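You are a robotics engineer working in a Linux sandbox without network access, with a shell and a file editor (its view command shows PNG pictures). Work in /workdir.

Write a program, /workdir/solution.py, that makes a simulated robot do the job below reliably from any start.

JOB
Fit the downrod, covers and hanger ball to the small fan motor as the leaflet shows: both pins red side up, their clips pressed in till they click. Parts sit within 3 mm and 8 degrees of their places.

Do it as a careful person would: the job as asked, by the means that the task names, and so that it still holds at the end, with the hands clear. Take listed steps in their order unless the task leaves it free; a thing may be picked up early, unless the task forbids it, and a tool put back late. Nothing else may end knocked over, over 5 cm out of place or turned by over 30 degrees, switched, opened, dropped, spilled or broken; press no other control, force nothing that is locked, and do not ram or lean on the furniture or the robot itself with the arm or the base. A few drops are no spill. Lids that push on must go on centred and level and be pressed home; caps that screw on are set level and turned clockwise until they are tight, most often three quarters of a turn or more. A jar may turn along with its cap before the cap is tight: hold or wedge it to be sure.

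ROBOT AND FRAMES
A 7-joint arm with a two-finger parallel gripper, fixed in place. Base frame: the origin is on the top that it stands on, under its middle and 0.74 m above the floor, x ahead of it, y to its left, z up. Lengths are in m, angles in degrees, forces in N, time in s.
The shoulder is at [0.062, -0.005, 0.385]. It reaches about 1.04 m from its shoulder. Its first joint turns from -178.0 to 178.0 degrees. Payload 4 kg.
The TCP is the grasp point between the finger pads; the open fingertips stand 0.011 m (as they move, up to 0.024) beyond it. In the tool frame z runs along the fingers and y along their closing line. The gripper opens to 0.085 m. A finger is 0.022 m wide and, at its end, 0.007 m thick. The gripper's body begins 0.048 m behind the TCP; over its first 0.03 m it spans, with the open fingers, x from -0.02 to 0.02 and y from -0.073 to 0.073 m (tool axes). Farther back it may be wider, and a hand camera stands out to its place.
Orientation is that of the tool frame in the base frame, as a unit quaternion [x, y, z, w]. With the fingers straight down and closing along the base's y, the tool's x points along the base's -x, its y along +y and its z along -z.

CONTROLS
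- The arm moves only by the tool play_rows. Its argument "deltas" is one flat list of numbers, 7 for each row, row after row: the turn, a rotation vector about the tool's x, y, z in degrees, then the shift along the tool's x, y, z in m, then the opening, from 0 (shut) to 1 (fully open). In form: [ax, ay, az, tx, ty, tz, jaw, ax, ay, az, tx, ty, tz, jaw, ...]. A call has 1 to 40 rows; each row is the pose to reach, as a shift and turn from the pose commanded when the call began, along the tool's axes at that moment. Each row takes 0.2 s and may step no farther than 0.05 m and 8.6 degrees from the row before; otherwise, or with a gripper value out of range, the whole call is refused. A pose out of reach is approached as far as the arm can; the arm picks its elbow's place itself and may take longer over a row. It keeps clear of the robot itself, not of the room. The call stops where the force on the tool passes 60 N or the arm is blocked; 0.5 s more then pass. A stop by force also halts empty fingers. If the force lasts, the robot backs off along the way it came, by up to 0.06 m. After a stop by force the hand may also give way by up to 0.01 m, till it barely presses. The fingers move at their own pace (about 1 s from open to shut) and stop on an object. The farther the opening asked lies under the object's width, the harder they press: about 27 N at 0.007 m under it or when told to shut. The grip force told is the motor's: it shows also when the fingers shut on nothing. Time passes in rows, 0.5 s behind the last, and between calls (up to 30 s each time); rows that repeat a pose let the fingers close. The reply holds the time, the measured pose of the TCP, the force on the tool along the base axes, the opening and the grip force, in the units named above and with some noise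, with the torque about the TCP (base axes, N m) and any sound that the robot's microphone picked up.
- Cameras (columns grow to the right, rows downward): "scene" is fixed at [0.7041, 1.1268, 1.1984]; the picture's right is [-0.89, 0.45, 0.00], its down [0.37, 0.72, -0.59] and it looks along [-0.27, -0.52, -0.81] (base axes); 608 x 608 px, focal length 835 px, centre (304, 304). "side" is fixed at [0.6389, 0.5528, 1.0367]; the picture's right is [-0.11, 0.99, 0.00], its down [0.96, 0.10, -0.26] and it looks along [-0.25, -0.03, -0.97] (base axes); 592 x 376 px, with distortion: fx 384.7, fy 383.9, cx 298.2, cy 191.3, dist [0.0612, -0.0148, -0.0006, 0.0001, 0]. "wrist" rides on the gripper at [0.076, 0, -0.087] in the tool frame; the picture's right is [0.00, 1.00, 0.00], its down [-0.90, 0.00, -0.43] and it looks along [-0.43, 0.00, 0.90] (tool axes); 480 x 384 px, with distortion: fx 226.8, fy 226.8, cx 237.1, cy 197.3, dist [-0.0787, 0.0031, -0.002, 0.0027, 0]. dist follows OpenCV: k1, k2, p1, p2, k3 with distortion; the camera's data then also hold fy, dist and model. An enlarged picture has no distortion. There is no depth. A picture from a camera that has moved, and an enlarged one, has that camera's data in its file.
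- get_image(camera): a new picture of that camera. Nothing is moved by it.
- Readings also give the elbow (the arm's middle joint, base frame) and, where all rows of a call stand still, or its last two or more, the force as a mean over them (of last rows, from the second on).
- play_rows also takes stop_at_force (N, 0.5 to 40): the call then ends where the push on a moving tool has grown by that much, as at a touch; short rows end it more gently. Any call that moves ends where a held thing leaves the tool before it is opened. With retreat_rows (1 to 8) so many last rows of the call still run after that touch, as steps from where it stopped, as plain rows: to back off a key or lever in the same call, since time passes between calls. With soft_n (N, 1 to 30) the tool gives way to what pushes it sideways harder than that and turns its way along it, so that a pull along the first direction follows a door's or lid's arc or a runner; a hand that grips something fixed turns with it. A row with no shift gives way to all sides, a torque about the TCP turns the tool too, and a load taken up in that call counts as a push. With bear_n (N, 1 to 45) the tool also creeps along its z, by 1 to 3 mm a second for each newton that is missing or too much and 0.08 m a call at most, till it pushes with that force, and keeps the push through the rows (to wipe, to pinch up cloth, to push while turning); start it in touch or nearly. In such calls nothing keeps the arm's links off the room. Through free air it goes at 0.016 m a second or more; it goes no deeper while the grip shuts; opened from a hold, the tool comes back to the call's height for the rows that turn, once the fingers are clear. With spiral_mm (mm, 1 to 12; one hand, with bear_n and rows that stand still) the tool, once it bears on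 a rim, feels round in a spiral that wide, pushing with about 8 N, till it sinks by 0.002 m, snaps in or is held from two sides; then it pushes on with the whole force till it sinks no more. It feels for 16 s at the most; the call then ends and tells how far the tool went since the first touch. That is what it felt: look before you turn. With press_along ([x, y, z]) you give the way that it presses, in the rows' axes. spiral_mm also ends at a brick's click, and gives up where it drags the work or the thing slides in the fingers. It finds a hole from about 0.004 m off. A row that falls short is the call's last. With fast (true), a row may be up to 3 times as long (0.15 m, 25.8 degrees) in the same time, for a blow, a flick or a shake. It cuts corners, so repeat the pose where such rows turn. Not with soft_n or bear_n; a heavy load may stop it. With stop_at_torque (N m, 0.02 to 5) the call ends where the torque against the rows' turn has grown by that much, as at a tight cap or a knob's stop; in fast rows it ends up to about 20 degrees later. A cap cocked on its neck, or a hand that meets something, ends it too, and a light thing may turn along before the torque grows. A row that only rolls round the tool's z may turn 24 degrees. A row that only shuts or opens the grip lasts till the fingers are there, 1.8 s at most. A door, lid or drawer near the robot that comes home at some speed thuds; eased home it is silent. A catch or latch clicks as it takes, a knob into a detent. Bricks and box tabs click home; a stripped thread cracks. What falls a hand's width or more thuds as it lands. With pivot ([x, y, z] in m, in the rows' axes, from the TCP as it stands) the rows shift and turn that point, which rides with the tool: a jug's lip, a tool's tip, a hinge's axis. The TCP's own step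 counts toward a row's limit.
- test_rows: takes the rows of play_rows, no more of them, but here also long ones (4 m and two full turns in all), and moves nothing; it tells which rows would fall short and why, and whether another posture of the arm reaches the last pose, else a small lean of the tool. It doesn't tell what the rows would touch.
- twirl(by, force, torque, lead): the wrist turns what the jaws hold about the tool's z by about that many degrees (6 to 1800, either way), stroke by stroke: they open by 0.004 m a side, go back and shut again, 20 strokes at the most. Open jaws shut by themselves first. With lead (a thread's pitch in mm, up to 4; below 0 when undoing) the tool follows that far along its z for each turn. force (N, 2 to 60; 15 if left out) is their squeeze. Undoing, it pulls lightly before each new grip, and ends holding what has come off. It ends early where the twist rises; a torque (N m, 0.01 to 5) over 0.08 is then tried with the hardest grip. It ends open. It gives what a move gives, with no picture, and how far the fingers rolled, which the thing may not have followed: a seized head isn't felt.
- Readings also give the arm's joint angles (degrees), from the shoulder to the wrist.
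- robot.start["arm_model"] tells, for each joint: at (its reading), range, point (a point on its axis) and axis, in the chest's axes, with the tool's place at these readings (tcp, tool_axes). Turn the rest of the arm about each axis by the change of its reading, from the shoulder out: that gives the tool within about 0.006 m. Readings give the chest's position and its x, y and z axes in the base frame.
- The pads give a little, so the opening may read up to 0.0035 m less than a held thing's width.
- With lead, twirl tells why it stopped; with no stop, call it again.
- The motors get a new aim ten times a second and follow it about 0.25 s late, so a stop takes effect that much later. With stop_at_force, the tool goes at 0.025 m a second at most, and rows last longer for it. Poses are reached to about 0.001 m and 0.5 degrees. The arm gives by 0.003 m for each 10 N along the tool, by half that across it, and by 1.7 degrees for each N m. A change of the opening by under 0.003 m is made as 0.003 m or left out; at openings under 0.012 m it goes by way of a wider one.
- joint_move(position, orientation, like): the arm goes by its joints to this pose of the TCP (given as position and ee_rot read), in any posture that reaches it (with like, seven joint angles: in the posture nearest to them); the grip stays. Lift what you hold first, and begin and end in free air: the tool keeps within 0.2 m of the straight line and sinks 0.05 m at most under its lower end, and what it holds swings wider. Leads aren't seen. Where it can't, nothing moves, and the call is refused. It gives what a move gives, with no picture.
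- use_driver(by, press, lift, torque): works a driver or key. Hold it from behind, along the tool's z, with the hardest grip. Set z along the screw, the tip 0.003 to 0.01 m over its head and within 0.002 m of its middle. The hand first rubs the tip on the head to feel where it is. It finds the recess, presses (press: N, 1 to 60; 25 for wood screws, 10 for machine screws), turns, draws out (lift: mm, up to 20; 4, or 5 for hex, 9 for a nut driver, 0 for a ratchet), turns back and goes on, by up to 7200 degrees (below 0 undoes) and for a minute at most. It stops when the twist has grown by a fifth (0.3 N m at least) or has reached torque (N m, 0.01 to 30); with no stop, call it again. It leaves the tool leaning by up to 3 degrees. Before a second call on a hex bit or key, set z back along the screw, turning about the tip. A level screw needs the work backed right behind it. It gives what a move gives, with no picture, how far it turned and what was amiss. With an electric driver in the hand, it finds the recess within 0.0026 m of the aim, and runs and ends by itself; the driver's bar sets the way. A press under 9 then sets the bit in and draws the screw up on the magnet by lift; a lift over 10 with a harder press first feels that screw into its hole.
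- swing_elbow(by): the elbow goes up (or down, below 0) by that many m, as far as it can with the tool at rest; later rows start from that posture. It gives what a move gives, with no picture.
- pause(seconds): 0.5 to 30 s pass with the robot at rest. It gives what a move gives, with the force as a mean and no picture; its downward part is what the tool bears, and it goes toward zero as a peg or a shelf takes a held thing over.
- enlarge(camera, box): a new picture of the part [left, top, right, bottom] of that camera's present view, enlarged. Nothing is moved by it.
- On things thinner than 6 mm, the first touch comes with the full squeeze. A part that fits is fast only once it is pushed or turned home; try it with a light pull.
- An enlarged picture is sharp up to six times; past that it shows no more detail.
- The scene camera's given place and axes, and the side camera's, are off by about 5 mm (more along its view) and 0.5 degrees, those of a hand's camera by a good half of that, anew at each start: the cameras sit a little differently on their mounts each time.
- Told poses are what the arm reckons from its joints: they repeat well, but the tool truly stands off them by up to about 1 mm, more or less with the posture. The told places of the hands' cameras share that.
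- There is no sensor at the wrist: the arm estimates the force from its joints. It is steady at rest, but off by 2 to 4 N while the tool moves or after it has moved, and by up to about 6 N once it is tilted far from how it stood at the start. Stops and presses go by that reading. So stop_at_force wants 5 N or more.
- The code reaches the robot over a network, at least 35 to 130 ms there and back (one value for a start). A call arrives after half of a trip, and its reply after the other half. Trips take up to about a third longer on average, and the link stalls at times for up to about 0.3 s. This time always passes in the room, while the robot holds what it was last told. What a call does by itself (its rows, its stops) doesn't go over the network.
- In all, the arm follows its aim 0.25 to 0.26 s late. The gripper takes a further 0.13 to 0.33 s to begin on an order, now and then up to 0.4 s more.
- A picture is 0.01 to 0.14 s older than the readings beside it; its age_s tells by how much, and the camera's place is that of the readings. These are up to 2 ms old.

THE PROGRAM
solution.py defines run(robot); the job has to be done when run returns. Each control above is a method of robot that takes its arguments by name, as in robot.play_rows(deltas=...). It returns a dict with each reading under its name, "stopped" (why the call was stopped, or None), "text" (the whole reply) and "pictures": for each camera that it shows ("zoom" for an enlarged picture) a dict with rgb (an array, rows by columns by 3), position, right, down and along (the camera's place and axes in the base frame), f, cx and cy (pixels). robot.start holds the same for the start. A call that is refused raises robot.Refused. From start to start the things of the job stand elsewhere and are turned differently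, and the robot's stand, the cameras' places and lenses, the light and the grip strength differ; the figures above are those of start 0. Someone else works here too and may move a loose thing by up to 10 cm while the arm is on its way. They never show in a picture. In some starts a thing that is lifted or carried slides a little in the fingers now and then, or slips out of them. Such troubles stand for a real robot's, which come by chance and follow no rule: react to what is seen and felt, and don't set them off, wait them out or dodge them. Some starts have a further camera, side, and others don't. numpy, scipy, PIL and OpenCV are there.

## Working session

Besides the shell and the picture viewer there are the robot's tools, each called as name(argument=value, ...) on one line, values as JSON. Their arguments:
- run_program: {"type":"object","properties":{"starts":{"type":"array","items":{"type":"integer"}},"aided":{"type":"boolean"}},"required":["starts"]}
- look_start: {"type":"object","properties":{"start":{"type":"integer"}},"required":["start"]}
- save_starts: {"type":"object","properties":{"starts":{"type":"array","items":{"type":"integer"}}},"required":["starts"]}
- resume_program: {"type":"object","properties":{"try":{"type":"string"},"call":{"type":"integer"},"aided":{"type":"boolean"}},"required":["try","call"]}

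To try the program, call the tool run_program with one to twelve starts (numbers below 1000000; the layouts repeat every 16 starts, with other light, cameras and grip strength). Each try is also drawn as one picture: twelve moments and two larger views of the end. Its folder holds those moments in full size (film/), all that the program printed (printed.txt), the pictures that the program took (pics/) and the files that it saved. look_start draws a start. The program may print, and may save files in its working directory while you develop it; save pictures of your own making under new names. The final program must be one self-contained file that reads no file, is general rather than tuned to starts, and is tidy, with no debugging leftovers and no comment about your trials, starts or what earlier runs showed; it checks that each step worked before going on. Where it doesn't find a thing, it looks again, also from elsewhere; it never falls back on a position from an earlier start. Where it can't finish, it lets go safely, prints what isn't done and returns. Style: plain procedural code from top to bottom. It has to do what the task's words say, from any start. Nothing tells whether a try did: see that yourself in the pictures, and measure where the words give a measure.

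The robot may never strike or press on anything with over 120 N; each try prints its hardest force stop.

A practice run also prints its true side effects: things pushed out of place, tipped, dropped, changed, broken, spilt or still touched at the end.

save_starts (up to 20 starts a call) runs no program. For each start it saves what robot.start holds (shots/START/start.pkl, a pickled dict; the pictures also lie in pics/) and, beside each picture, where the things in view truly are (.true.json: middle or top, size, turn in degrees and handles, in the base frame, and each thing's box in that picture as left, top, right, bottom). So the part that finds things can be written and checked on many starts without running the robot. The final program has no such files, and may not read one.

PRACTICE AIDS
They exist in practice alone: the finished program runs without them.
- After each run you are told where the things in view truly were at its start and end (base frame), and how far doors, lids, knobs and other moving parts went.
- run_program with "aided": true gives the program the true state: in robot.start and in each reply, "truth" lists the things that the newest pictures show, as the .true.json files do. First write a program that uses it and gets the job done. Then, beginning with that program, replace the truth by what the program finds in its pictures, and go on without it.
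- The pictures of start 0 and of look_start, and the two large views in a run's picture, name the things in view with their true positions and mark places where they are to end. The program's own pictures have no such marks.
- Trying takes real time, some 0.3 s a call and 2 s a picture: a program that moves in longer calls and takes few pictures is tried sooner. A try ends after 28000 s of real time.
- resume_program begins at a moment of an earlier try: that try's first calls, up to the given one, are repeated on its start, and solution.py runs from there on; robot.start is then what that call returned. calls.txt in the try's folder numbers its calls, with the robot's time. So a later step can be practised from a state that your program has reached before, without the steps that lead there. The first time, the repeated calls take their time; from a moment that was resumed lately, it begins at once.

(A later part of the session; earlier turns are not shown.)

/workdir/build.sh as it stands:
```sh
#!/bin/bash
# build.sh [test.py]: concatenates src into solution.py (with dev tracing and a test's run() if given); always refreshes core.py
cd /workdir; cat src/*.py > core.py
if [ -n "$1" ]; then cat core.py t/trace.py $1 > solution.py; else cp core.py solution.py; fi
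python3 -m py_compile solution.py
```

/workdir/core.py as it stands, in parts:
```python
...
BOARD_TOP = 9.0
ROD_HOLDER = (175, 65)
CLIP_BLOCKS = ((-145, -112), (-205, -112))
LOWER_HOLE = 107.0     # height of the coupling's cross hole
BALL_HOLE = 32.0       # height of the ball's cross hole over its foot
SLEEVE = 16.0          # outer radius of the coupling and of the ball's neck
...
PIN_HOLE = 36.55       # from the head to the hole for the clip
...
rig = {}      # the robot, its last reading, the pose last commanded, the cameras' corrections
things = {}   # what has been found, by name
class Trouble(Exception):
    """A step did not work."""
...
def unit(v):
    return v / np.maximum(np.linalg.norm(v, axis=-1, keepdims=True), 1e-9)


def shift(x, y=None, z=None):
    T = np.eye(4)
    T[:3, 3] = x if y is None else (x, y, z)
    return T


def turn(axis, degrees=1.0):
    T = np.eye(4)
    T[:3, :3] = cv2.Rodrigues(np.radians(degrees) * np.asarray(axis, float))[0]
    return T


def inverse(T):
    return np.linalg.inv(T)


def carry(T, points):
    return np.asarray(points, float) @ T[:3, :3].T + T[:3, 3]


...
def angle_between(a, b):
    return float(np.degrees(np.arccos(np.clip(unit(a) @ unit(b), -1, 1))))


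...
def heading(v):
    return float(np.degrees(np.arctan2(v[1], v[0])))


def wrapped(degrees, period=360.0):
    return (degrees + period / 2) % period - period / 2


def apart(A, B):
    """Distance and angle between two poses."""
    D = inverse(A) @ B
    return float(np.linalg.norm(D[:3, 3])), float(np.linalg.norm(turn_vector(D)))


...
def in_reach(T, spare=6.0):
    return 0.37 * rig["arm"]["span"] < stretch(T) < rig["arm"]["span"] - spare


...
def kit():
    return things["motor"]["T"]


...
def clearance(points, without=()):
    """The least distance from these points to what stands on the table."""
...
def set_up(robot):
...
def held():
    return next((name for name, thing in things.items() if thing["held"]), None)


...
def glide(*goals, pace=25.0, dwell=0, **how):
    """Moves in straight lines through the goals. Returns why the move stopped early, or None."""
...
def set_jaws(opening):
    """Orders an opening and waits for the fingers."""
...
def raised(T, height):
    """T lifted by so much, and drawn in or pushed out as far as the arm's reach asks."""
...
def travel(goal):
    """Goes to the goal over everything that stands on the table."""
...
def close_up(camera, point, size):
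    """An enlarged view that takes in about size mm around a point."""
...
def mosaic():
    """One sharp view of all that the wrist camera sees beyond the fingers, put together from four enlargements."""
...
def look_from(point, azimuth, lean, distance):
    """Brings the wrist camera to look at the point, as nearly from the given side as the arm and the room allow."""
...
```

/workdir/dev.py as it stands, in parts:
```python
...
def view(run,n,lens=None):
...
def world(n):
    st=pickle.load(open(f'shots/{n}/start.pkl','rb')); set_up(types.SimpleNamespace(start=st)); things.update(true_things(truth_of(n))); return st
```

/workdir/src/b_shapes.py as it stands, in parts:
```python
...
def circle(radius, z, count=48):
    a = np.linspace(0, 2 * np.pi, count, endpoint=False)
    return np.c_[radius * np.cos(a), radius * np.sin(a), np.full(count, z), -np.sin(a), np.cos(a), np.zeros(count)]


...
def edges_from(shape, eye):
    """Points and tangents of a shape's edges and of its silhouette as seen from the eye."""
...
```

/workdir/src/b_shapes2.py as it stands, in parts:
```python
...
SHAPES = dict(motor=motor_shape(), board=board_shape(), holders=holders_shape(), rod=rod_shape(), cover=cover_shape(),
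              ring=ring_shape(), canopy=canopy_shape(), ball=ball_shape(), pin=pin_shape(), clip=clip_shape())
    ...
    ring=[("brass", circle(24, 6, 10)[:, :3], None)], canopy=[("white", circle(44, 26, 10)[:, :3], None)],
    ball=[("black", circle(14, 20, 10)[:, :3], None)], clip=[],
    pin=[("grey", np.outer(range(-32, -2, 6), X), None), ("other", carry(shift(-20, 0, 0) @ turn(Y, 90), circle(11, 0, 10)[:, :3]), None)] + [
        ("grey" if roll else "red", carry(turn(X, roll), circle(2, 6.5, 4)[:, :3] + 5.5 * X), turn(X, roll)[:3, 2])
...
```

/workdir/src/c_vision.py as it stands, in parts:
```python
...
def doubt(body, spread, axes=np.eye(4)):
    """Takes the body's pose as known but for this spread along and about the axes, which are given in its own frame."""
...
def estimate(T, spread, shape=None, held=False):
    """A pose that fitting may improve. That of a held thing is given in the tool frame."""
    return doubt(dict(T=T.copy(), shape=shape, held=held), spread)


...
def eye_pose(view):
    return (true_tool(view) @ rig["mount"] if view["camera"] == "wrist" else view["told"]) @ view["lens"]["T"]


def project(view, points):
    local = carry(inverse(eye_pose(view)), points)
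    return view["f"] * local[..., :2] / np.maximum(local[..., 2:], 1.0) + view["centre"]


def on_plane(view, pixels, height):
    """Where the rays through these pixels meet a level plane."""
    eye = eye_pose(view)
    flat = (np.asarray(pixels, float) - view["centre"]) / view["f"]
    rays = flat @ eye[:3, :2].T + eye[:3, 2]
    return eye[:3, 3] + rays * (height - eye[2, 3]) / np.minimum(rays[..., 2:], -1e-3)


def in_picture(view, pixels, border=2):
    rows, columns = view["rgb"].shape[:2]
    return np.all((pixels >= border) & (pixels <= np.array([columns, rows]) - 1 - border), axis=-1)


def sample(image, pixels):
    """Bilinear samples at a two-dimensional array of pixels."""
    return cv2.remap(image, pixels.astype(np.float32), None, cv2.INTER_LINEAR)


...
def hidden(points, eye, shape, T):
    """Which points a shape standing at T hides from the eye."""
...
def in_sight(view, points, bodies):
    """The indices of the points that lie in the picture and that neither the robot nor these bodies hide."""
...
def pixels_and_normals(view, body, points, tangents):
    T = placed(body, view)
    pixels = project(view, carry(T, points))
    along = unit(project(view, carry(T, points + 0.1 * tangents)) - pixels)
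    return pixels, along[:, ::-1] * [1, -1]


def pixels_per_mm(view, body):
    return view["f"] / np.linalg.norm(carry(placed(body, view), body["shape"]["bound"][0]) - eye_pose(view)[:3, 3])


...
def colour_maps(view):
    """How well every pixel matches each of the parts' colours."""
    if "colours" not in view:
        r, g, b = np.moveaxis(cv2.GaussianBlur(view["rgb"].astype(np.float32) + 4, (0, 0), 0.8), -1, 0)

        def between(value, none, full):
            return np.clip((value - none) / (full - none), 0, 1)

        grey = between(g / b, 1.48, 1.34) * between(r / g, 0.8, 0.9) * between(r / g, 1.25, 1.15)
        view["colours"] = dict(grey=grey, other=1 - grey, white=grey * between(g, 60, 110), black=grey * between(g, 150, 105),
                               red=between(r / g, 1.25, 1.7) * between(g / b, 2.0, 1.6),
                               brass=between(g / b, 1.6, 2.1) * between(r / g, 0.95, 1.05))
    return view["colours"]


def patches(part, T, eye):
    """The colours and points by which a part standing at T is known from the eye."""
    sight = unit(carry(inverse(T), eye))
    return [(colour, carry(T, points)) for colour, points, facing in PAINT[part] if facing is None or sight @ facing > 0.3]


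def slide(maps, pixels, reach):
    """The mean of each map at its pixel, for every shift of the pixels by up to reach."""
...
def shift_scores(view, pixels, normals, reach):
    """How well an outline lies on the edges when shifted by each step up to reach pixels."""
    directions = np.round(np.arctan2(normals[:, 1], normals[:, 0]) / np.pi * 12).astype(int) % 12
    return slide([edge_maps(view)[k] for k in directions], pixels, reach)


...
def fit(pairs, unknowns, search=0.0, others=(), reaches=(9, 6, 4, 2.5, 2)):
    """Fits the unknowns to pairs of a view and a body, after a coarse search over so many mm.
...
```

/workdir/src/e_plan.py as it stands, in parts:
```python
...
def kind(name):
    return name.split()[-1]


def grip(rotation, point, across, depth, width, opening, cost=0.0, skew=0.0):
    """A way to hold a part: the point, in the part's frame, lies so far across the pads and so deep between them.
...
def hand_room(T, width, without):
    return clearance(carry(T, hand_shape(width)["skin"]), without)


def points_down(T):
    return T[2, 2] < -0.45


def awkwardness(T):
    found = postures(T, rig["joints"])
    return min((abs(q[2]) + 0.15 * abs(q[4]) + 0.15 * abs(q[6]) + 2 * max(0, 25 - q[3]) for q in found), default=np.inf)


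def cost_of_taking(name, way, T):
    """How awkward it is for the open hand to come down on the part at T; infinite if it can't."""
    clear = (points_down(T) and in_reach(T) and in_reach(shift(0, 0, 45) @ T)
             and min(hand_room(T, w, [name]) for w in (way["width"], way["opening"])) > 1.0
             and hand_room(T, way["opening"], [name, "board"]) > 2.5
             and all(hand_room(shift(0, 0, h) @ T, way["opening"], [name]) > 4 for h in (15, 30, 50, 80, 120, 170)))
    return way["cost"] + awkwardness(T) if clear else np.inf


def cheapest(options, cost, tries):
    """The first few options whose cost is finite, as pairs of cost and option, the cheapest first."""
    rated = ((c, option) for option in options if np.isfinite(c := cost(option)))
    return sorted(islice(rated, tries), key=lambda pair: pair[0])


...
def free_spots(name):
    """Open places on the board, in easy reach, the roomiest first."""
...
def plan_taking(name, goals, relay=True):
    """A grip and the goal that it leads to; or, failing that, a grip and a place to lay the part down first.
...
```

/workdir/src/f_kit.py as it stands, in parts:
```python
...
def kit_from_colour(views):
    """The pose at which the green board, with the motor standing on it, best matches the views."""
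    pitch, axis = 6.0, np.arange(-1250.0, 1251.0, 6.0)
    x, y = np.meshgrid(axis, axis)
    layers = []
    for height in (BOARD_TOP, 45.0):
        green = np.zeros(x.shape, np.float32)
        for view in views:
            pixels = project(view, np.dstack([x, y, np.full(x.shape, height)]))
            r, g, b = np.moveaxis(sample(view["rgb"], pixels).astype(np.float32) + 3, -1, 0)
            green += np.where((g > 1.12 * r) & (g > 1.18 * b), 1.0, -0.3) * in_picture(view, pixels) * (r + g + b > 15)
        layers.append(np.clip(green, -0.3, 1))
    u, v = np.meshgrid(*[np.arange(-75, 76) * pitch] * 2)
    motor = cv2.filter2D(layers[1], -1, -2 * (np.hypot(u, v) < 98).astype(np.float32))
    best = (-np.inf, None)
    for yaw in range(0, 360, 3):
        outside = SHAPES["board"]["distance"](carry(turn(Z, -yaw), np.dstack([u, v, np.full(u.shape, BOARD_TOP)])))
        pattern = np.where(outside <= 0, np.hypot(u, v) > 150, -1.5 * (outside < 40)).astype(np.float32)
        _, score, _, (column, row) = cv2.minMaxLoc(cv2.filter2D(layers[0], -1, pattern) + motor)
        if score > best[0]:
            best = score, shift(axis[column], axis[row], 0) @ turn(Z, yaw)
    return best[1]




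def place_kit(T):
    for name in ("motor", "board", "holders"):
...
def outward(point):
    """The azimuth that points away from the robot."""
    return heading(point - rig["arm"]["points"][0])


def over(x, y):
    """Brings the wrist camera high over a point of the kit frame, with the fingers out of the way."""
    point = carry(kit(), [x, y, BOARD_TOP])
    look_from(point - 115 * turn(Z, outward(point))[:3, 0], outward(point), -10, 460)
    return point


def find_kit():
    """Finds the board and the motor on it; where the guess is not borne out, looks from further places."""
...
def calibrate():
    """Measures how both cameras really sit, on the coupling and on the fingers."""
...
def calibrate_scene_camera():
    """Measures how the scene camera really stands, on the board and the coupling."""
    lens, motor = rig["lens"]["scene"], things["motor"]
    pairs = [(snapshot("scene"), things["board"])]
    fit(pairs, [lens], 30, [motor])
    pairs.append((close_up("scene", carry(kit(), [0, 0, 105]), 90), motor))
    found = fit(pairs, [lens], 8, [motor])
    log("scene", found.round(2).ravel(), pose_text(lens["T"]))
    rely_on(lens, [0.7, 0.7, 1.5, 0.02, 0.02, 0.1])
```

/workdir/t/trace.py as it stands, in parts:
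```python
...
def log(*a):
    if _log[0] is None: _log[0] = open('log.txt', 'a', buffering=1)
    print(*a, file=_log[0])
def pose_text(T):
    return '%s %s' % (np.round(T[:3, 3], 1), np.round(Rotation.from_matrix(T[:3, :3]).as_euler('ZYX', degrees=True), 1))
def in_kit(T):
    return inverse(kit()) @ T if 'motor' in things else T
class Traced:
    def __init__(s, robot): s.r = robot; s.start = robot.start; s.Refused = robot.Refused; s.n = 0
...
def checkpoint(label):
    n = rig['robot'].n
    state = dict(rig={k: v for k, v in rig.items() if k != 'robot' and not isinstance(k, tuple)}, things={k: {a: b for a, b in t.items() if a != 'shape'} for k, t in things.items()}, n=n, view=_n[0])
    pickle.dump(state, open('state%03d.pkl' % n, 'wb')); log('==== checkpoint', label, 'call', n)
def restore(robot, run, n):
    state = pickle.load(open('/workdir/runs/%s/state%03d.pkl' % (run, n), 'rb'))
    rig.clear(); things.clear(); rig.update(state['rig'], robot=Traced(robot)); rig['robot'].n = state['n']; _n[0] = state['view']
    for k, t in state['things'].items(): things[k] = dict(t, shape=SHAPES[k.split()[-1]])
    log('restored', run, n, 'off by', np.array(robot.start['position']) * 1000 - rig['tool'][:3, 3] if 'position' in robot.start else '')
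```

```bash
cd /workdir; python3 - <<'E'
from dev import *
for run,ns in (('013_start15',(16,17)),):
    for n in ns:
        v=view(run,n); T=v['things']['motor'][0]@shift(275,55,9)
        for c,p in patches('ball',T,eye_pose(v)[:3,3]):
            px=project(v,p)[None]; print(sample(v['rgb'],px)[0].tolist(), sample(colour_maps(v)['black'],px))
print(open('shots/0/pics/000_scene.true.json').read()[:1800])
E
```

```text
[[69, 67, 57], [15, 10, 1], [12, 9, 4], [196, 64, 51], [68, 64, 57], [33, 35, 22], [22, 23, 15], [17, 21, 11], [22, 24, 14], [32, 33, 18]] [[1.   0.   0.   0.   1.   0.24 0.08 0.   0.   0.  ]]
[[27, 30, 22], [33, 35, 25], [32, 35, 24], [31, 33, 23], [17, 20, 11], [13, 19, 11], [16, 21, 13], [12, 16, 10], [12, 13, 9], [20, 22, 16]] [[1.   0.98 0.82 0.77 0.   0.   0.04 0.02 0.74 0.96]]
{"time_s": 0.0, "things": [{"name": "short downrod", "centre": [0.217, 0.665, 0.085], "size": [0.021, 0.021, 0.152], "yaw": 115.0, "tilt": 0, "foot_top_z": [0.009, 0.161], "box": [438, 372, 465, 427]}, {"name": "cross pin", "centre": [0.151, 0.723, 0.012], "size": [0.054, 0.012, 0.014], "yaw": -53.0, "tilt": 14, "foot_top_z": [-0.001, 0.025], "box": [481, 427, 514, 449]}, {"name": "coupling cover", "centre": [0.302, 0.675, 0.053], "size": [0.086, 0.084, 0.088], "yaw": 2.0, "tilt": 0, "foot_top_z": [0.009, 0.097], "box": [373, 417, 428, 480]}, {"name": "trim ring", "centre": [0.382, 0.227, 0.014], "size": [0.058, 0.057, 0.01], "yaw": -148.0, "tilt": 0, "foot_top_z": [0.009, 0.019], "box": [221, 256, 253, 284]}, {"name": "white canopy", "centre": [0.219, 0.284, 0.035], "size": [0.121, 0.118, 0.053], "yaw": -157.0, "tilt": 0, "foot_top_z": [0.009, 0.062], "box": [298, 219, 365, 274]}, {"name": "hanger ball", "centre": [0.227, 0.765, 0.035], "size": [0.046, 0.046, 0.052], "yaw":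 60.0, "tilt": 0, "foot_top_z": [0.009, 0.061], "box": [459, 458, 490, 493]}, {"name": "cross pin", "centre": [0.487, 0.557, 0.01], "size": [0.054, 0.012, 0.014], "yaw": 171.0, "tilt": 19, "foot_top_z": [-0.005, 0.026], "box": [246, 429, 279, 448]}, {"name": "small fan motor", "centre": [0.282, 0.49, 0.066], "size": [0.21, 0.21, 0.114], "yaw": 90.0, "tilt": 0, "foot_top_z": [0.009, 0.123], "box": [292, 294, 420, 408]}, {"name": "green kit board", "centre": [0.312, 0.49, 0.017], "size": [0.72, 0.32, 0.033], "yaw": 90.0, "tilt": 0, "foot_top_z": [0.0, 0.033], "box": [172, 196, 545, 607]}]}
```

```bash
cd /workdir; cp -r src src_v2; python3 - <<'E'
import re
def sub(path, a, b, n=1):
    s=open(path).read(); assert s.count(a)>=1, (path,a); open(path,'w').write(s.replace(a,b) if n==0 else s.replace(a,b,n))
s=open('src/f_kit.py').read()
s=''.join(l for l in s.splitlines(True) if not l.strip().startswith('log('))
s=s.replace("    return best[1]\n\n\n\n\n","    return best[1]\n\n\n").replace("    found = fit(pairs, [lens], 8, [motor])\n","    fit(pairs, [lens], 8, [motor])\n")
open('src/f_kit.py','w').write(s)
sub('src/c_vision.py','''        view["colours"] = dict(grey=grey, other=1 - grey, white=grey * between(g, 60, 110), black=grey * between(g, 150, 105),
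''','''        black = between(g, 150, 105) * between(g - r, 12, 6) * between(r - b, 40, 25)
        view["colours"] = dict(grey=grey, other=1 - grey, white=grey * between(g, 60, 110), black=black,
''')
sub('src/b_shapes2.py','''    ball=[("black", circle(14, 20, 10)[:, :3], None)], clip=[],
''','''    ball=[("black", circle(14, 25, 10)[:, :3], None), ("red", np.array([(x, 0, 51.4) for x in (-12, -10, 10, 12)]), Z)], clip=[],
''')
E
cat > src/g_find.py <<'E'
# ---------------------------------------------------------------- measuring parts

def tool_now():
    return rig["tool"] @ rig["drift"]


def pose_of(name):
    return tool_now() @ things[name]["T"] if things[name]["held"] else things[name]["T"]


def middle_of(name):
    return carry(pose_of(name), things[name]["shape"]["bound"][0])


def bystanders(but=None):
    """What may stand between a camera and a part."""
    return [thing for name, thing in things.items() if name != but and not thing.get("lost")]


def both_cameras(point, size):
    wrist, scene = close_up("wrist", point, size), close_up("scene", point, size)
    scene["drift"] = wrist["drift"]
    return [wrist, scene]


def frame_size(shape):
    return 2.3 * shape["bound"][1] + 20


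def doubt_resting(body, spread):
    """Doubts a pose along and about the base's axes through the middle of the part."""
    return doubt(body, spread, inverse(body["T"]) @ shift(carry(body["T"], body["shape"]["bound"][0])))


def agreement(found):
    """The share of an outline that lies on edges, over several views, each counted by how much of it it shows."""
    weights = np.minimum(found[:, 1], 0.3)
    return float(found[:, 0] @ weights / max(weights.sum(), 0.15))


def best_fit(views, bodies, unknowns, others, searches):
    """Fits the bodies to the views, with ever wider searches while one of them sits badly. Returns their agreements."""
    start, best = [u["T"] for u in unknowns], None
    for search in searches:
        for u, T in zip(unknowns, start):
            u["T"] = T
        found = fit([(view, body) for body in bodies for view in views], unknowns, search, others)
        quality = [agreement(rows) for rows in found.reshape(len(bodies), len(views), 2)]
        if best is None or sum(quality) > sum(best[0]) + 0.03:
            best = quality, [(u["T"], u["scatter"]) for u in unknowns]
        if min(best[0]) > 0.75:
            break
    for u, (T, scatter) in zip(unknowns, best[1]):
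        u.update(T=T, scatter=scatter)
    return best[0]


def observe(point, size, free, fixed=()):
    """Looks at a point and refits the free things, and the arm's drift by the fixed ones.

    Returns whether the first of the free things is borne out by the pictures; if not, nothing is changed."""
    views = both_cameras(point, size)
    unknowns = [things[name] for name in free] + [views[0]["drift"], rig["lens"]["scene"]]
    before = [u["T"] for u in unknowns]
    seen = best_fit(views, [things[name] for name in (*free, *fixed)], unknowns, bystanders(), (0, 4, 12))[0] > 0.55
    for u, T in zip(unknowns, before):
        u["T"] = u["T"] if seen else T
    rig["drift"] = views[0]["drift"]["T"]
    return seen


# ---------------------------------------------------------------- finding the parts

def attitudes(part):
    """How a part may rest on a level top, and by what it may be turned about the vertical."""
    if part == "pin":
        return [shift(16, 0, 6.9) @ turn(Y, -6.5) @ turn(X, roll) for roll in (0, 90)], range(0, 360, 10)
    return [np.eye(4)], range(0, 180, 15) if part in ("ball", "clip") else (0,)


def scan(view, part, spots, reach):
    """Slides the part's outline over the picture, up to reach mm from each spot. Returns poses, the likeliest first."""
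    shape, eye, found = SHAPES[part], eye_pose(view)[:3, 3], []
    rests, yaws = attitudes(part)
    for spot, rest, yaw in product(spots, rests, yaws):
        body = dict(T=shift(spot) @ turn(Z, yaw) @ rest, shape=shape, held=False)
        points, tangents = edges_from(shape, carry(inverse(body["T"]), eye))
        chosen = np.linspace(0, len(points) - 1, 130).astype(int)
        chosen = chosen[~hidden(carry(body["T"], points[chosen]), eye, shape, body["T"])]
        steps = int(reach * pixels_per_mm(view, body))
        scores = shift_scores(view, *pixels_and_normals(view, body, points[chosen], tangents[chosen]), steps)
        for colour, probes in patches(part, body["T"], eye):
            scores *= 0.4 + 0.6 * slide([colour_maps(view)[colour]] * len(probes), project(view, probes), steps)
        _, score, _, jump = cv2.minMaxLoc(scores)
        middle = carry(body["T"], shape["bound"][0])
        found.append((score, shift(on_plane(view, project(view, middle) + jump - steps, middle[2]) - middle) @ body["T"]))
    return sorted(found, key=lambda pair: -pair[0])


def sweep(view, part):
    """Scans all of the board and the table round it that the view shows."""
    height = np.ptp(carry(attitudes(part)[0][0], SHAPES[part]["skin"])[:, 2])
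    pitch = np.clip(2600 / height, 25, 130)
    spots = [(x, y, BOARD_TOP) for x in np.arange(-450, 450, pitch) + pitch / 2 for y in np.arange(-225, 165, pitch) + pitch / 2]
    spots = carry(kit(), spots)
    return scan(view, part, spots[in_picture(view, project(view, spots), -pitch / 3)], 0.6 * pitch)


def floor_gap(T, shape):
    """How far a part at T is above the board and the table."""
    x, y, z = carry(inverse(kit()) @ T, shape["skin"]).T
    return np.min(z - BOARD_TOP * (SHAPES["board"]["distance"](np.c_[x, y, 0 * z + 1]) < 0))


def variants(part, T, eye):
    """The ways in which a part seen at about T may lie, each with the spread of its tilt."""
    shape = SHAPES[part]
    middle = carry(T, shape["bound"][0])
    if part in ("rod", "clip") and T[2, 2] > 0.9:
        return [(T, 2.0)]
    edge = np.abs(carry(inverse(kit()), middle)[:2] - SHAPES["board"]["bound"][0][:2]) - [360, 160]
    astride = abs(edge.max()) < shape["bound"][1]
    level = turn(Z, heading(T[:3, 0]))
    if part == "pin":
        turns = [level @ turn(Y, pitch) @ turn(X, roll)
                 for pitch in ((-6.5, -18, 6, 18) if astride else (-6.5,)) for roll in (0, 90, 180, 270)]
    else:
        turns = [turn(kit()[:3, 1 - np.argmax(edge)], tilt) @ level for tilt in ((0, 12, -12) if astride else (0,))]
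    poses = []
    for R in turns:
        pose = shift(middle) @ R @ shift(-shape["bound"][0])
        for _ in range(2):
            pose = shift((middle - eye) * floor_gap(pose, shape) / (eye[2] - middle[2])) @ pose
        poses.append((pose, 6.0 if astride else 1.5))
    return poses


def tint(views, part, T, others):
    """How well the colours at a part's place match its own, in the views that show them."""
    matches = {}
    for view in views:
        for colour, probes in patches(part, T, eye_pose(view)[:3, 3]):
            probes = probes[in_sight(view, probes, others)]
            if len(probes):
                matches.setdefault(colour, []).append(sample(colour_maps(view)[colour], project(view, probes)[None]).mean())
    return float(np.mean([np.mean(values) for values in matches.values()] or [1.0]))


def is_vacant(name, T):
    """Whether nothing else is known to be where this part would be."""
    return clearance(carry(T, SHAPES[kind(name)]["bound"][0])[None], [name, "board", "table", "holders"]) > 2


def recognise(name, T):
    """Looks closely at where a part may be and tries each way that it may lie there. Returns whether it is there."""
    part, shape = kind(name), SHAPES[kind(name)]
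    views = both_cameras(carry(T, shape["bound"][0]), frame_size(shape))
    others, rated = bystanders(name), []
    for pose, tilt in variants(part, T, eye_pose(views[0])[:3, 3]):
        body = doubt_resting(dict(T=pose, shape=shape, held=False), [3, 3, 2, tilt, tilt, 8])
        views[0]["drift"]["T"] = rig["drift"]
        edges = best_fit(views, [body], [body, views[0]["drift"]], others, (0, 6))[0]
        rated.append((edges * (0.4 + 0.6 * tint(views, part, body["T"], others)), body))
    quality, body = max(rated, key=lambda pair: pair[0])
    if quality < (0.78 if part == "clip" else 0.55) or not is_vacant(name, body["T"]):
        return False
    things[name] = body
    return True


def in_holder(name):
    """The pose that a part has in the kit's holder for it."""
    x, y = CLIP_BLOCKS[name == "upper clip"]
    return kit() @ (shift(*ROD_HOLDER, BOARD_TOP) @ turn(Z, 25) if name == "rod" else shift(x, y - 2.4, 13.7))


def search(names, near=()):
    """Looks down on the table from one place after another, first over the given points, till the parts are found."""
    missing = list(names)
    lookouts = [carry(inverse(kit()), point)[:2] for point in near]
    for x, y in lookouts + [(230, -50), (-230, -50), (0, -130), (330, -150), (-330, -150), (150, 60), (-150, 60)]:
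        over(x, y)
        view, swept = mosaic(), {}
        for name in list(missing):
            part, tried = kind(name), []
            if part not in swept:
                swept[part] = [T for score, T in sweep(view, part) if score > 0.25]
            for T in ([in_holder(name)] if part in ("rod", "clip") else []) + swept[part]:
                middle = carry(T, SHAPES[part]["bound"][0])
                new = all(np.linalg.norm(middle - other) > 15 for other in tried)
                if len(tried) < 4 and new and is_vacant(name, T) and len(in_sight(view, middle[None], bystanders(name))):
                    tried.append(middle)
                    if recognise(name, T):
                        missing.remove(name)
                        break
        if not missing:
            return
    raise Trouble("not found: " + ", ".join(missing))


E
cat > src/h_fit.py <<'E'
# ---------------------------------------------------------------- handling parts

# In the leaflet's order: what each part goes on, and its seat in that part's frame.
SEATS = {"rod": ("motor", (0, 0, 91)), "lower pin": ("motor", (SLEEVE, 0, LOWER_HOLE)),
         "lower clip": ("lower pin", (-PIN_HOLE, 0, -11)), "cover": ("rod", (0, 0, -9)), "ring": ("cover", (0, 0, 62)),
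         "canopy": ("cover", (0, 0, 72)), "ball": ("rod", (0, 0, 104)), "upper pin": ("ball", (SLEEVE, 0, BALL_HOLE)),
         "upper clip": ("upper pin", (-PIN_HOLE, 0, -11))}
# How far from its seat a part is halted to be lined up; at the last halt it is about to enter.
HALTS = dict(rod=(44, 38, 35), pin=(55, 49, 46), clip=(22, 19, 16.5), cover=(175, 165, 112), ring=(112, 104, 36, 30),
             canopy=(102, 94, 24, 19), ball=(60, 54, 51))
# The point of a part to look at while it is fitted, and how much round it.
FOCUS = dict(rod=((0, 0, 10), 110), pin=((-30, 0, 0), 90), clip=((0, 3, 12), 55), cover=((0, 0, 45), 150),
             ring=((0, 0, 0), 100), canopy=((0, 0, 20), 150), ball=((0, 0, 15), 100))
# How far a fitted part may have shifted since it was last seen.
PLAY = dict(rod=(0.2, 0.2, 0.2, 0.6, 0.6, 1), pin=(0.8, 0.3, 0.3, 2.5, 0.6, 0.6), clip=(1, 1, 1.5, 3, 3, 4),
            cover=(0.6, 0.6, 0.5, 0.6, 0.6, 1), ring=(0.6, 0.6, 1, 1, 1, 1), canopy=(0.8, 0.8, 1, 1, 1, 1),
            ball=(0.8, 0.8, 0.4, 0.7, 0.7, 1.5))
IN_THE_FINGERS = np.array([1.5, 0.4, 1.5, 1.5, 3, 1.5])


def way_out(name):
    """The direction, in the part's frame, from which it is pushed to its seat."""
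    return X if kind(name) == "pin" else Z


def seat_of(name, short=0.0):
    host, place = SEATS[name]
    return things[host]["T"] @ shift(place + short * way_out(name))


def misfit(name):
    """How far a part is short of its seat, how far beside the way to it, and by how much it is turned."""
    D = inverse(seat_of(name)) @ pose_of(name)
    short = float(D[:3, 3] @ way_out(name))
    angle = angle_between(D[:3, 2], Z) if things[name]["shape"].get("plain") else apart(D, np.eye(4))[1]
    return short, float(np.linalg.norm(D[:3, 3] - short * way_out(name))), angle


def is_seated(name):
    short, beside, angle = misfit(name)
    return np.hypot(short, beside) < 2.5 and angle < 6


def is_entered(name):
    """Whether the part is so far on its way that it can only be moved along it."""
    short, beside, _ = misfit(name)
    return -10 < short < HALTS[kind(name)][1] - 5 and beside < 12


def steer(name, pose, **how):
    """Moves the held part from where it is seen to be to the pose."""
    return glide(pose @ inverse(pose_of(name)) @ rig["aim"], **how)


def doubt_grip(name, spread):
    way = things[name]["way"]
    doubt(things[name], spread, shift(way["point"] - way["T"][:3, 3]) @ way["T"])


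def look_at_load(name, free=(), fixed=()):
    """Measures how the held part sits in the fingers, together with the things that it is to go on."""
    point, size = FOCUS[kind(name)]
    for slack in (1, 5):
        doubt_grip(name, slack * IN_THE_FINGERS)
        if observe(carry(pose_of(name), point), size, [name, *free], fixed):
            return
    raise Trouble(f"the {name} is not seen in the fingers")


def hosts_of(name):
    """The fitted parts to measure along with this one, each allowed its play, and the motor if it is near."""
    host = SEATS[name][0]
    free = [n for n in (host, "ball" if name == "upper clip" else "rod") if n not in ("motor", name)]
    for n in free:
        doubt(things[n], PLAY[kind(n)])
    return list(dict.fromkeys(free)), ["motor"] if name in ("rod", "lower pin", "lower clip", "cover") else []


def look_at_resting(name, spread):
    doubt_resting(things[name], spread)
    return observe(middle_of(name), frame_size(things[name]["shape"]), [name])


def look_at_fitted(name):
    """Measures a part that has been let go on the motor; where it isn't seen well, looks from another side."""
    for azimuth in (None, 0, 90, -90):
        point = middle_of(name)
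        if azimuth is not None:
            look_from(point, outward(point) + azimuth, -5, 260)
        doubt(things[name], 3 * np.array(PLAY[kind(name)]))
        free, fixed = hosts_of(name)
        if observe(point, frame_size(things[name]["shape"]) + 25, [name, *free], fixed):
            return
    things[name]["lost"] = True
    raise Trouble(f"the {name} is not seen where it was let go")


def withdraw(distance=50.0):
    """Takes the open hand away by the clearest of a few straight ways."""
    back = -rig["aim"][:3, 2]

    def room(way):
        poses = [shift(way * h) @ tool_now() for h in (3, 7, 12, 20, 30, distance)]
        return sum(min(hand_room(T, rig["width"], ["table"]), 4) for T in poses) - 100 * (not in_reach(poses[-1], 3))

    inward = unit((rig["arm"]["points"][0] - rig["aim"][:3, 3]) * [1, 1, 0])
    ways = [Z, back, unit(back + Z), unit(back + 0.5 * inward), unit(Z + 0.5 * inward), unit(back - 0.5 * back[2] * Z)]
    glide(shift(max(ways, key=room) * distance) @ rig["aim"], pace=8)


def let_go(name):
    thing = things[name]
    thing.update(T=pose_of(name), held=False)
    set_jaws(5.5 if kind(name) == "clip" else thing["way"]["opening"])
    withdraw()


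def pick(name, way):
    """Comes down on the part and takes it. Returns False if it turns out not to lie as the grip needs it."""
    thing, planned = things[name], things[name]["T"]
    set_jaws(way["opening"])
    travel(shift(0, 0, 45) @ planned @ way["onto"])
    for height in (15, 0):
        if not look_at_resting(name, [2, 2, 1, 2, 2, 3]):
            thing["lost"] = True
            raise Trouble(f"the {name} is no longer where it was")
        onto = thing["T"] @ way["onto"]
        if np.isinf(cost_of_taking(name, way, onto, -0.8)):
            return False
        if glide(shift(0, 0, height) @ onto @ inverse(tool_now()) @ rig["aim"], pace=3 if height else 1.5, stop_at_force=8):
            raise Trouble(f"the hand met something on its way to the {name}")
    miss = (inverse(tool_now()) @ onto)[:3, 3]
    set_jaws(max(0.0, way["width"] - 8))
    glide(rig["aim"], dwell=2)
    if not max(0.5, way["width"] - 4) < rig["width"] < way["width"] + 2:
        set_jaws(way["opening"])
        raise Trouble(f"the fingers did not close on the {name}")
    thing.update(T=shift(miss * [1, 0, 1]) @ inverse(way["T"]), held=True, way=way)
    return True


def lift(name):
    glide(shift(0, 0, 30) @ rig["aim"], pace=4)
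    glide(raised(rig["aim"], 20))
    look_at_load(name)


def lay_down(name, place):
    travel(shift(0, 0, 25) @ place @ inverse(things[name]["T"]))
    look_at_load(name)
    steer(name, shift(0, 0, 6) @ place, pace=4, stop_at_force=6)
    steer(name, shift(0, 0, -0.5) @ place, pace=1.2, stop_at_force=6)
    let_go(name)


def goals_for(name, first, last=0.0):
    """The ways through which the part may go, from so far short of its seat to so far."""
    if things[name]["shape"].get("plain"):
        spins = [(0, spin) for spin in range(0, 360, 15)]
    elif name in ("rod", "ball"):
        off = heading((inverse(seat_of(name)) @ pose_of(name))[:3, 0])
        spins = [(abs(wrapped(spin - off)), spin) for spin in (0, 180)]
    else:
        spins = [(0, 0)]
    stops = np.linspace(last, first, int((first - last) / 45) + 2)
    return [(cost, [seat_of(name, short) @ turn(Z, spin) for short in stops]) for cost, spin in spins]


def respin(name, way, goal):
    """Counts a symmetric part's turn so that it arrives unturned at its seat. Returns the same grip in those terms."""
    spin = turn(Z, heading((inverse(seat_of(name)) @ goal)[:3, 0]))
    things[name]["T"] = things[name]["T"] @ inverse(spin)
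    return dict(way, T=spin @ way["T"], onto=spin @ way["onto"], point=carry(spin, way["point"]))


def choose_plan(name):
    """A grip, then either the pose to push the part to or the place to lay it down for a better grip."""
    first = HALTS[kind(name)][0]
    if is_entered(name):
        return plan_taking(name, goals_for(name, max(misfit(name)[0], 0)), relay=False)
    twin = name.replace("lower", "upper")
    for relay, last in product((False, True), (0, 14) if kind(name) == "pin" else (0,)):
        for _ in range(1 + (twin != name)):
            if not things[name].get("lost") and (plan := plan_taking(name, goals_for(name, first, last), relay)):
                return plan
            things[name], things[twin] = things[twin], things[name]
    return None


def fetch(name):
    """Takes the part with a grip in which it can be fitted. Returns how far short of its seat that grip can bring it."""
    for _ in range(7):
        lost = [n for n, thing in things.items() if thing.get("lost")]
        if lost:
            search(lost, [middle_of(n) for n in lost])
        if kind(name) == "clip" and not is_entered(name):
            look_from(middle_of(name), heading(-things[name]["T"][:3, 0]), 30, 180)
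            things[name]["lost"] = not look_at_resting(name, [1.5, 1.5, 1.5, 3, 3, 3])
        plan, entered = choose_plan(name), is_entered(name)
        if plan is None:
            raise Trouble(f"there is no way to take the {name}")
        way, goal, place = plan
        if goal is not None:
            way = respin(name, way, goal[0])
        if pick(name, way):
            if not entered:
                lift(name)
            if goal is not None:
                return float((inverse(seat_of(name)) @ goal[0])[:3, 3] @ way_out(name))
            lay_down(name, place)
    raise Trouble(f"the {name} could not be taken")


# ---------------------------------------------------------------- fitting parts

def push(name, short, force, pace=1.5):
    """Pushes the held part on till it is so far short of its seat. Returns whether it met that force first."""
    way, left = seat_of(name)[:3, :3] @ way_out(name), misfit(name)[0] - short
    count = int(abs(left) / (36 * pace)) + 1
    return any(glide(shift(-way * left / count) @ rig["aim"], pace=pace, stop_at_force=force) for _ in range(count))


def line_up(name, short):
    """Looks at the held part and brings it onto its way, so far short of the seat. Returns whether it met something."""
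    look_at_load(name, *hosts_of(name))
    return steer(name, seat_of(name, short), pace=3, stop_at_force=8)


def feel_for_hole(name):
    inward = rig["aim"][:3, :3].T @ seat_of(name)[:3, :3] @ -way_out(name)
    glide(rig["aim"], dwell=3, bear_n=10, spiral_mm=3, press_along=inward.tolist())


def bring_in(name):
    """Carries the held part to its way in and along that till it is about to enter."""
    halts = HALTS[kind(name)]
    aside = shift(-25, 10, 20) if kind(name) == "clip" else np.eye(4)
    travel(seat_of(name, halts[0]) @ aside @ inverse(things[name]["T"]))
    for short in halts[kind(name) != "clip":] + halts[-1:]:
        if line_up(name, short):
            return


def slide_home(name, short):
    for attempt in range(4):
        push(name, short - (0 if short else 4), 7 + 3 * attempt)
        look_at_load(name, *hosts_of(name))
        left = misfit(name)[0]
        if left < short + 1.8:
            return
        if attempt % 2:
            feel_for_hole(name)
        else:
            push(name, left + 3, 15)
            line_up(name, left + 2)
    raise Trouble(f"the {name} does not slide home")


def click_home(name):
    """Presses the clip down in small steps till it is heard to snap."""
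    rig["heard"] = ""
    for attempt in range(3):
        blocked = misfit(name)[0] > 8 and push(name, 7, 6, pace=0.8)
        look_at_load(name, *hosts_of(name))
        if misfit(name)[0] < 10:
            break
        push(name, HALTS["clip"][-1], 15)
        for _ in range(2):
            line_up(name, HALTS["clip"][-1])
    else:
        raise Trouble(f"the {name} does not find the pin's hole")
    for _ in range(16):
        if "snap" in rig["heard"] or "click" in rig["heard"]:
            things[name]["clicked"] = True
            glide(rig["tool"], pace=1.5)
            return look_at_load(name, *hosts_of(name))
        if np.linalg.norm(rig["force"]) > 50:
            break
        glide(shift(-2 * seat_of(name)[:3, 2]) @ rig["aim"], pace=0.7)
    glide(rig["tool"], pace=1.5)
    raise Trouble(f"the {name} did not click")


def is_done(name):
    thing = things[name]
    return not thing["held"] and not thing.get("lost") and is_seated(name) and (kind(name) != "clip" or "clicked" in thing)


def free_hand():
    """Lets go of what is held: in place if it has entered its seat, else on an open spot of the board."""
    name = held()
    if name and is_entered(name):
        let_go(name)
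    elif name:
        glide(shift(8 * seat_of(name)[:3, :3] @ way_out(name)) @ rig["aim"], pace=4)
        pose = pose_of(name)
        for spot, yaw in product(free_spots(name), range(0, 360, 30)):
            place = turn(Z, yaw) @ shift(-middle_of(name)) @ pose
            place = shift(spot - Z * carry(place, things[name]["shape"]["skin"])[:, 2].min()) @ place
            if np.isfinite(cost_of_taking(name, things[name]["way"], place @ inverse(things[name]["T"]))):
                return lay_down(name, place)
    elif rig["tool"][2, 3] < 400:
        withdraw()


def fit_part(name):
    """Fetches the part, fits it and checks it; tries anew when something goes wrong."""
    for _ in range(6):
        try:
            short = fetch(name)
            if not is_entered(name):
                bring_in(name)
            click_home(name) if kind(name) == "clip" else slide_home(name, short)
            let_go(name)
            look_at_fitted(name)
        except Trouble as trouble:
            print(f"{trouble}; trying again")
            free_hand()
        if is_done(name):
            return
    raise Trouble(f"the {name} could not be fitted")


def run(robot):
    set_up(robot)
    done = []
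    try:
        find_kit()
        calibrate()
        over(230, -50)
        calibrate_scene_camera()
        for name in ("lower clip", "upper clip"):
            things[name] = estimate(in_holder(name), PLAY["clip"], SHAPES["clip"])
        search(["cover", "canopy", "rod", "ball", "ring", "lower pin", "upper pin"])
        for name in SEATS:
            fit_part(name)
            done.append(name)
        glide(raised(rig["aim"], 60))
    except (Trouble, robot.Refused) as trouble:
        print(f"Stopped: {trouble}. Not fitted: {', '.join(name for name in SEATS if name not in done)}.")
E
python3 - <<'E'
s=open('/workdir/src/e_plan.py').read()
a=s.index('def cost_of_taking'); b=s.index('def cheapest')
s=s[:a]+'''def cost_of_taking(name, way, T, margin=0.0):
    """How awkward it is for the open hand to come down on the part at T; infinite if it can't."""
    clear = (points_down(T) and in_reach(T, 6 + 3 * margin) and in_reach(shift(0, 0, 45) @ T, 6 + 3 * margin)
             and min(hand_room(T, w, [name]) for w in (way["width"], way["opening"])) > 1.0 + margin
             and hand_room(T, way["opening"], [name, "board"]) > 2.5 + margin
             and all(hand_room(shift(0, 0, h) @ T, way["opening"], [name]) > 4 + margin for h in (15, 30, 50, 80, 120, 170)))
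    return way["cost"] + awkwardness(T) if clear else np.inf


'''+s[b:]
open('/workdir/src/e_plan.py','w').write(s)
E
```

```text
(no output)
```

```bash
cd /workdir; cat > edit.py <<'E'
def sub(path, a, b, n=1):
    path='/workdir/src/'+path if '/' not in path else path
    s=open(path).read(); assert s.count(a)==1 or (n==0 and s.count(a)), (path,s.count(a),a); open(path,'w').write(s.replace(a,b))
def redef(path, name, text):
    """replace a top-level function"""
    import re
    path='/workdir/src/'+path; s=open(path).read()
    m=re.search(r'^def %s\(.*?(?=^\S|\Z)'%name, s, re.S|re.M); 
    a=s.index('def %s('%name); m=re.compile(r'\n(?=\S)').search(s,a+4); b=m.end() if m else len(s)
    open(path,'w').write(s[:a]+(text.strip('\n')+('\n\n\n' if m else '\n') if text else '')+s[b:])
E
python3 - <<'E'
from edit import *
sub('h_fit.py','for relay, last in product((False, True), (0, 14) if kind(name) == "pin" else (0,)):','for last, relay in product((0, 14) if kind(name) == "pin" else (0,), (False, True)):')
sub('h_fit.py','''        if kind(name) == "clip" and not is_entered(name):
            look_from(middle_of(name), heading(-things[name]["T"][:3, 0]), 30, 180)
            things[name]["lost"] = not look_at_resting(name, [1.5, 1.5, 1.5, 3, 3, 3])
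''','')
sub('h_fit.py','''    thing, planned = things[name], things[name]["T"]
    set_jaws(way["opening"])
    travel(shift(0, 0, 45) @ planned @ way["onto"])
    for height in (15, 0):
        if not look_at_resting(name, [2, 2, 1, 2, 2, 3]):
            thing["lost"] = True
            raise Trouble(f"the {name} is no longer where it was")
''','''    thing = things[name]
    if kind(name) == "clip":
        look_from(middle_of(name), heading(-thing["T"][:3, 0]), 25, 190)
        look_at_resting(name)
    set_jaws(way["opening"])
    travel(shift(0, 0, 45) @ thing["T"] @ way["onto"])
    for height in (15, 0):
        look_at_resting(name)
''')
redef('h_fit.py','look_at_resting','''
def look_at_resting(name):
    doubt_resting(things[name], [2, 2, 1, 2, 2, 3] if kind(name) != "clip" else [1, 1, 0.7, 2, 2, 2])
    if not observe(middle_of(name), frame_size(things[name]["shape"]), [name]):
        things[name]["lost"] = True
        raise Trouble(f"the {name} is not seen where it was")
''')
sub('h_fit.py','''            if not is_entered(name):
                bring_in(name)
''','''            line_up(name, misfit(name)[0] + 0.5) if is_entered(name) else bring_in(name)
''')
redef('h_fit.py','run','''
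def survey():
    """Finds the kit, measures the cameras on it and finds the parts."""
    find_kit()
    calibrate()
    over(230, -50)
    calibrate_scene_camera()
    for name in ("lower clip", "upper clip"):
        things[name] = estimate(in_holder(name), PLAY["clip"], SHAPES["clip"])
    search(["cover", "canopy", "rod", "ball", "ring", "lower pin", "upper pin"])


def run(robot):
    set_up(robot)
    done = []
    try:
        survey()
        for name in SEATS:
            fit_part(name)
            done.append(name)
        glide(raised(rig["aim"], 60))
    except (Trouble, robot.Refused) as trouble:
        print(f"Stopped: {trouble}. Not fitted: {', '.join(name for name in SEATS if name not in done)}.")
''')
E
cat >> t/trace.py <<'E'

def _wrap(name, after):
    f = globals()[name]
    def g(*a, **k):
        t = time.process_time(); before = {n: th['T'] for n, th in things.items()}
        r = f(*a, **k); after(r, before, time.process_time() - t, *a, **k); return r
    globals()[name] = g
_last = {}
_wrap('fit', lambda r, b, t, *a, **k: _last.update(found=r.round(2).tolist()))
_wrap('best_fit', lambda r, b, t, *a, **k: _last.update(q=np.round(r, 2).tolist(), all=_last.get('all', []) + [round(r[0], 2)]))
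_wrap('tint', lambda r, b, t, *a, **k: _last.update(tints=_last.get('tints', []) + [round(r, 2)]))
def _obs(r, before, t, point, size, free, fixed=()):
    log('OBSERVE', 'ok' if r else 'BAD', free, list(fixed), _last['q'], _last['found'][:2], 'drift', pose_text(rig['drift'])); _last.clear()
    for n in free:
        m = ''
        if n in SEATS and SEATS[n][0] in things and misfit(n)[1] < 40: m = 'misfit %s' % np.round(misfit(n), 1)
        log('     ', n, 'change', pose_text(inverse(before[n]) @ things[n]['T']), 'now', pose_text(in_kit(pose_of(n))), m)
_wrap('observe', _obs)
def _rec(r, before, t, name, T):
    q = np.array(_last['all'][-len(_last['tints']):]) * (0.4 + 0.6 * np.array(_last['tints'])); k = np.argmax(q)
    log('RECOGNISE', name, r, 'q %.2f' % q[k], 'tint', _last['tints'][k], pose_text(in_kit(things[name]['T'] if r else T)), np.round(100 * q).astype(int) if len(q) > 1 else ''); _last.clear()
_wrap('recognise', _rec)
def _plan(r, before, t, name, goals, relay=True):
    log('PLAN', name, 'cpu %.0f' % t, None if r is None else (pose_text(r[0]['T']), 'cost %.0f' % r[0]['cost'], 'place ' + pose_text(in_kit(r[2])) if r[2] is not None else 'direct'))
_wrap('plan_taking', _plan)
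_wrap('calibrate', lambda *a: log('CALIBRATE', _last['found'], pose_text(rig['lens']['wrist']['T'])))
_wrap('calibrate_scene_camera', lambda *a: log('SCENE', _last['found'], pose_text(rig['lens']['scene']['T'])))
_wrap('survey', lambda *a: checkpoint('survey'))
def _done(r, b, t, name):
    log('DONE', name, np.round(misfit(name), 1), pose_text(in_kit(pose_of(name)))); rig['done'] = rig.get('done', []) + [name]; checkpoint(name)
_wrap('fit_part', _done)
def _announce(name):
    f = globals()[name]
    def g(*a, **k):
        log('>>', name, *[x for x in a if isinstance(x, (str, float, int))]); return f(*a, **k)
    globals()[name] = g
for _f in ('pick', 'lift', 'lay_down', 'bring_in', 'slide_home', 'click_home', 'let_go', 'free_hand', 'feel_for_hole', 'search'): _announce(_f)
def _trouble(self, *a): log('TROUBLE', *a); Exception.__init__(self, *a)
Trouble.__init__ = _trouble
E
cat > t/full.py <<'E'
_run = run
def run(robot):
    try: _run(Traced(robot))
    except Exception:
        log(traceback.format_exc()); print(traceback.format_exc()[-400:])
    log('END real', int(time.time() - _t0))
E
cat > t/resume.py <<'E'
def run(robot):
    restore(robot, *open('/workdir/resume.txt').read().split()[:1], int(open('/workdir/resume.txt').read().split()[1]))
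    try:
        for name in SEATS:
            if name not in rig.get('done', []): fit_part(name)
    except Exception:
        log(traceback.format_exc()); print(traceback.format_exc()[-400:])
E
./build.sh t/full.py; python3 -m pyflakes solution.py 2>&1 | head
cat > t/plan2.py <<'E'
import sys,time
from dev import *
for n in map(int,sys.argv[1:]):
    world(n)
    for a,b in (('pin 1','lower pin'),('pin 2','upper pin'),('clip 1','lower clip'),('clip 2','upper clip')): things[b]=things.pop(a)
    out=[]
    for name in SEATS:
        t=time.time()
        for k in range(4):
            p=choose_plan(name)
            if p is None: out.append(name+' NONE'); break
            way,goal,place=p
            if goal is None: things[name]['T']=place; out.append(name+' relay'); continue
            way=respin(name,way,goal[0]); things[name]['T']=seat_of(name,(inverse(seat_of(name))@goal[0])[:3,3]@way_out(name))
            out.append('%s %.0f lean%.0f %.0fs'%(name,way['cost'],angle_between(way['T'][:3,2],-Z),time.time()-t))
            if is_seated(name): break
        things[name]['T']=seat_of(name)
    print(n,' | '.join(out),flush=True)
E
(timeout 560 python3 -m t.plan2 0 1 2 3 4 5 6 7 > v/p0.txt 2>&1 &  timeout 560 python3 -m t.plan2 8 9 10 11 12 13 14 15 > v/p1.txt 2>&1; wait); cat v/p0.txt v/p1.txt
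```

```text
python3.13: No module named pyflakes
0 rod 0 lean0 2s | lower pin relay | lower pin relay | lower pin relay | lower pin relay | lower clip 20 lean40 3s | cover 8 lean50 4s | ring 0 lean44 3s | canopy 0 lean20 3s | ball 12 lean12 5s | upper pin -10 lean10 2s | upper clip -5 lean0 2s
1 rod 0 lean0 2s | lower pin 60 lean25 2s | lower clip 20 lean32 3s | cover 0 lean42 4s | ring 0 lean44 4s | canopy 0 lean20 4s | ball 0 lean0 2s | upper pin -12 lean0 3s | upper clip -5 lean0 2s
2 rod 0 lean0 1s | lower pin 18 lean25 1s | lower clip 19 lean25 2s | cover 0 lean42 4s | ring 0 lean44 3s | canopy 0 lean20 6s | ball 0 lean0 2s | upper pin -12 lean0 7s | upper clip -5 lean0 3s
3 rod 0 lean0 2s | lower pin relay | lower pin 0 lean25 14s | lower clip 20 lean40 4s | cover 0 lean42 5s | ring 8 lean52 5s | canopy 0 lean20 6s | ball 0 lean0 2s | upper pin -12 lean0 5s | upper clip -5 lean0 3s
4 rod 0 lean0 2s | lower pin 0 lean25 2s | lower clip 20 lean32 3s | cover 0 lean42 4s | ring 0 lean44 3s | canopy 0 lean20 5s | ball 12 lean12 6s | upper pin 38 lean10 4s | upper clip -5 lean0 3s
5 rod 0 lean0 2s | lower pin relay | lower pin 0 lean25 12s | lower clip 20 lean40 4s | cover 0 lean42 5s | ring 0 lean44 4s | canopy 0 lean20 5s | ball 0 lean0 2s | upper pin relay | upper pin relay | upper pin relay | upper pin -10 lean10 15s | upper clip -5 lean0 3s
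6 rod 0 lean0 2s | lower pin 60 lean25 2s | lower clip 20 lean40 4s | cover 0 lean42 5s | ring 0 lean44 4s | canopy 0 lean20 3s | ball 0 lean0 1s | upper pin 90 lean0 4s | upper clip -5 lean0 2s
7 rod 0 lean0 2s | lower pin relay | lower pin 0 lean25 11s | lower clip 20 lean40 4s | cover 0 lean42 5s | ring 0 lean44 5s | canopy 0 lean20 4s | ball 12 lean12 4s | upper pin 6 lean0 4s | upper clip -5 lean0 2s
8 rod 0 lean0 2s | lower pin 72 lean25 2s | lower clip 20 lean32 4s | cover 0 lean42 4s | ring 0 lean44 3s | canopy 0 lean20 4s | ball 12 lean12 4s | upper pin 86 lean10 3s | upper clip -5 lean0 2s
9 rod 0 lean0 1s | lower pin 6 lean25 1s | lower clip 20 lean32 3s | cover 0 lean42 3s | ring 0 lean44 3s | canopy 0 lean20 3s | ball 12 lean12 3s | upper pin -8 lean18 3s | upper clip -5 lean0 2s
10 rod 0 lean0 2s | lower pin relay | lower pin relay | lower pin relay | lower pin relay | lower clip 22 lean25 3s | cover 0 lean42 3s | ring 0 lean44 4s | canopy 0 lean20 4s | ball 12 lean12 6s | upper pin -10 lean10 3s | upper clip -5 lean0 2s
11 rod 0 lean0 1s | lower pin -6 lean25 2s | lower clip 20 lean40 3s | cover 0 lean42 4s | ring 0 lean44 4s | canopy 0 lean20 3s | ball 12 lean12 4s | upper pin -12 lean0 4s | upper clip -5 lean0 2s
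12 rod 0 lean0 1s | lower pin 60 lean25 2s | lower clip 19 lean25 2s | cover 0 lean42 4s | ring 0 lean44 3s | canopy 0 lean20 6s | ball 0 lean0 1s | upper pin -6 lean0 4s | upper clip 10 lean12 3s
13 rod 0 lean0 1s | lower pin -6 lean25 1s | lower clip 20 lean32 5s | cover 0 lean42 10s | ring 0 lean44 5s | canopy 0 lean20 4s | ball 12 lean12 4s | upper pin relay | upper pin -12 lean0 16s | upper clip -5 lean0 3s
14 rod 0 lean0 1s | lower pin 3 lean35 2s | lower clip 20 lean40 3s | cover 0 lean42 4s | ring 0 lean44 4s | canopy 0 lean20 5s | ball 0 lean0 2s | upper pin -10 lean10 3s | upper clip -5 lean0 2s
15 rod 0 lean0 1s | lower pin 96 lean25 1s | lower clip 20 lean40 3s | cover 0 lean42 6s | ring 0 lean44 5s | canopy 0 lean20 5s | ball 12 lean12 6s | upper pin 36 lean0 4s | upper clip -5 lean0 3s
```

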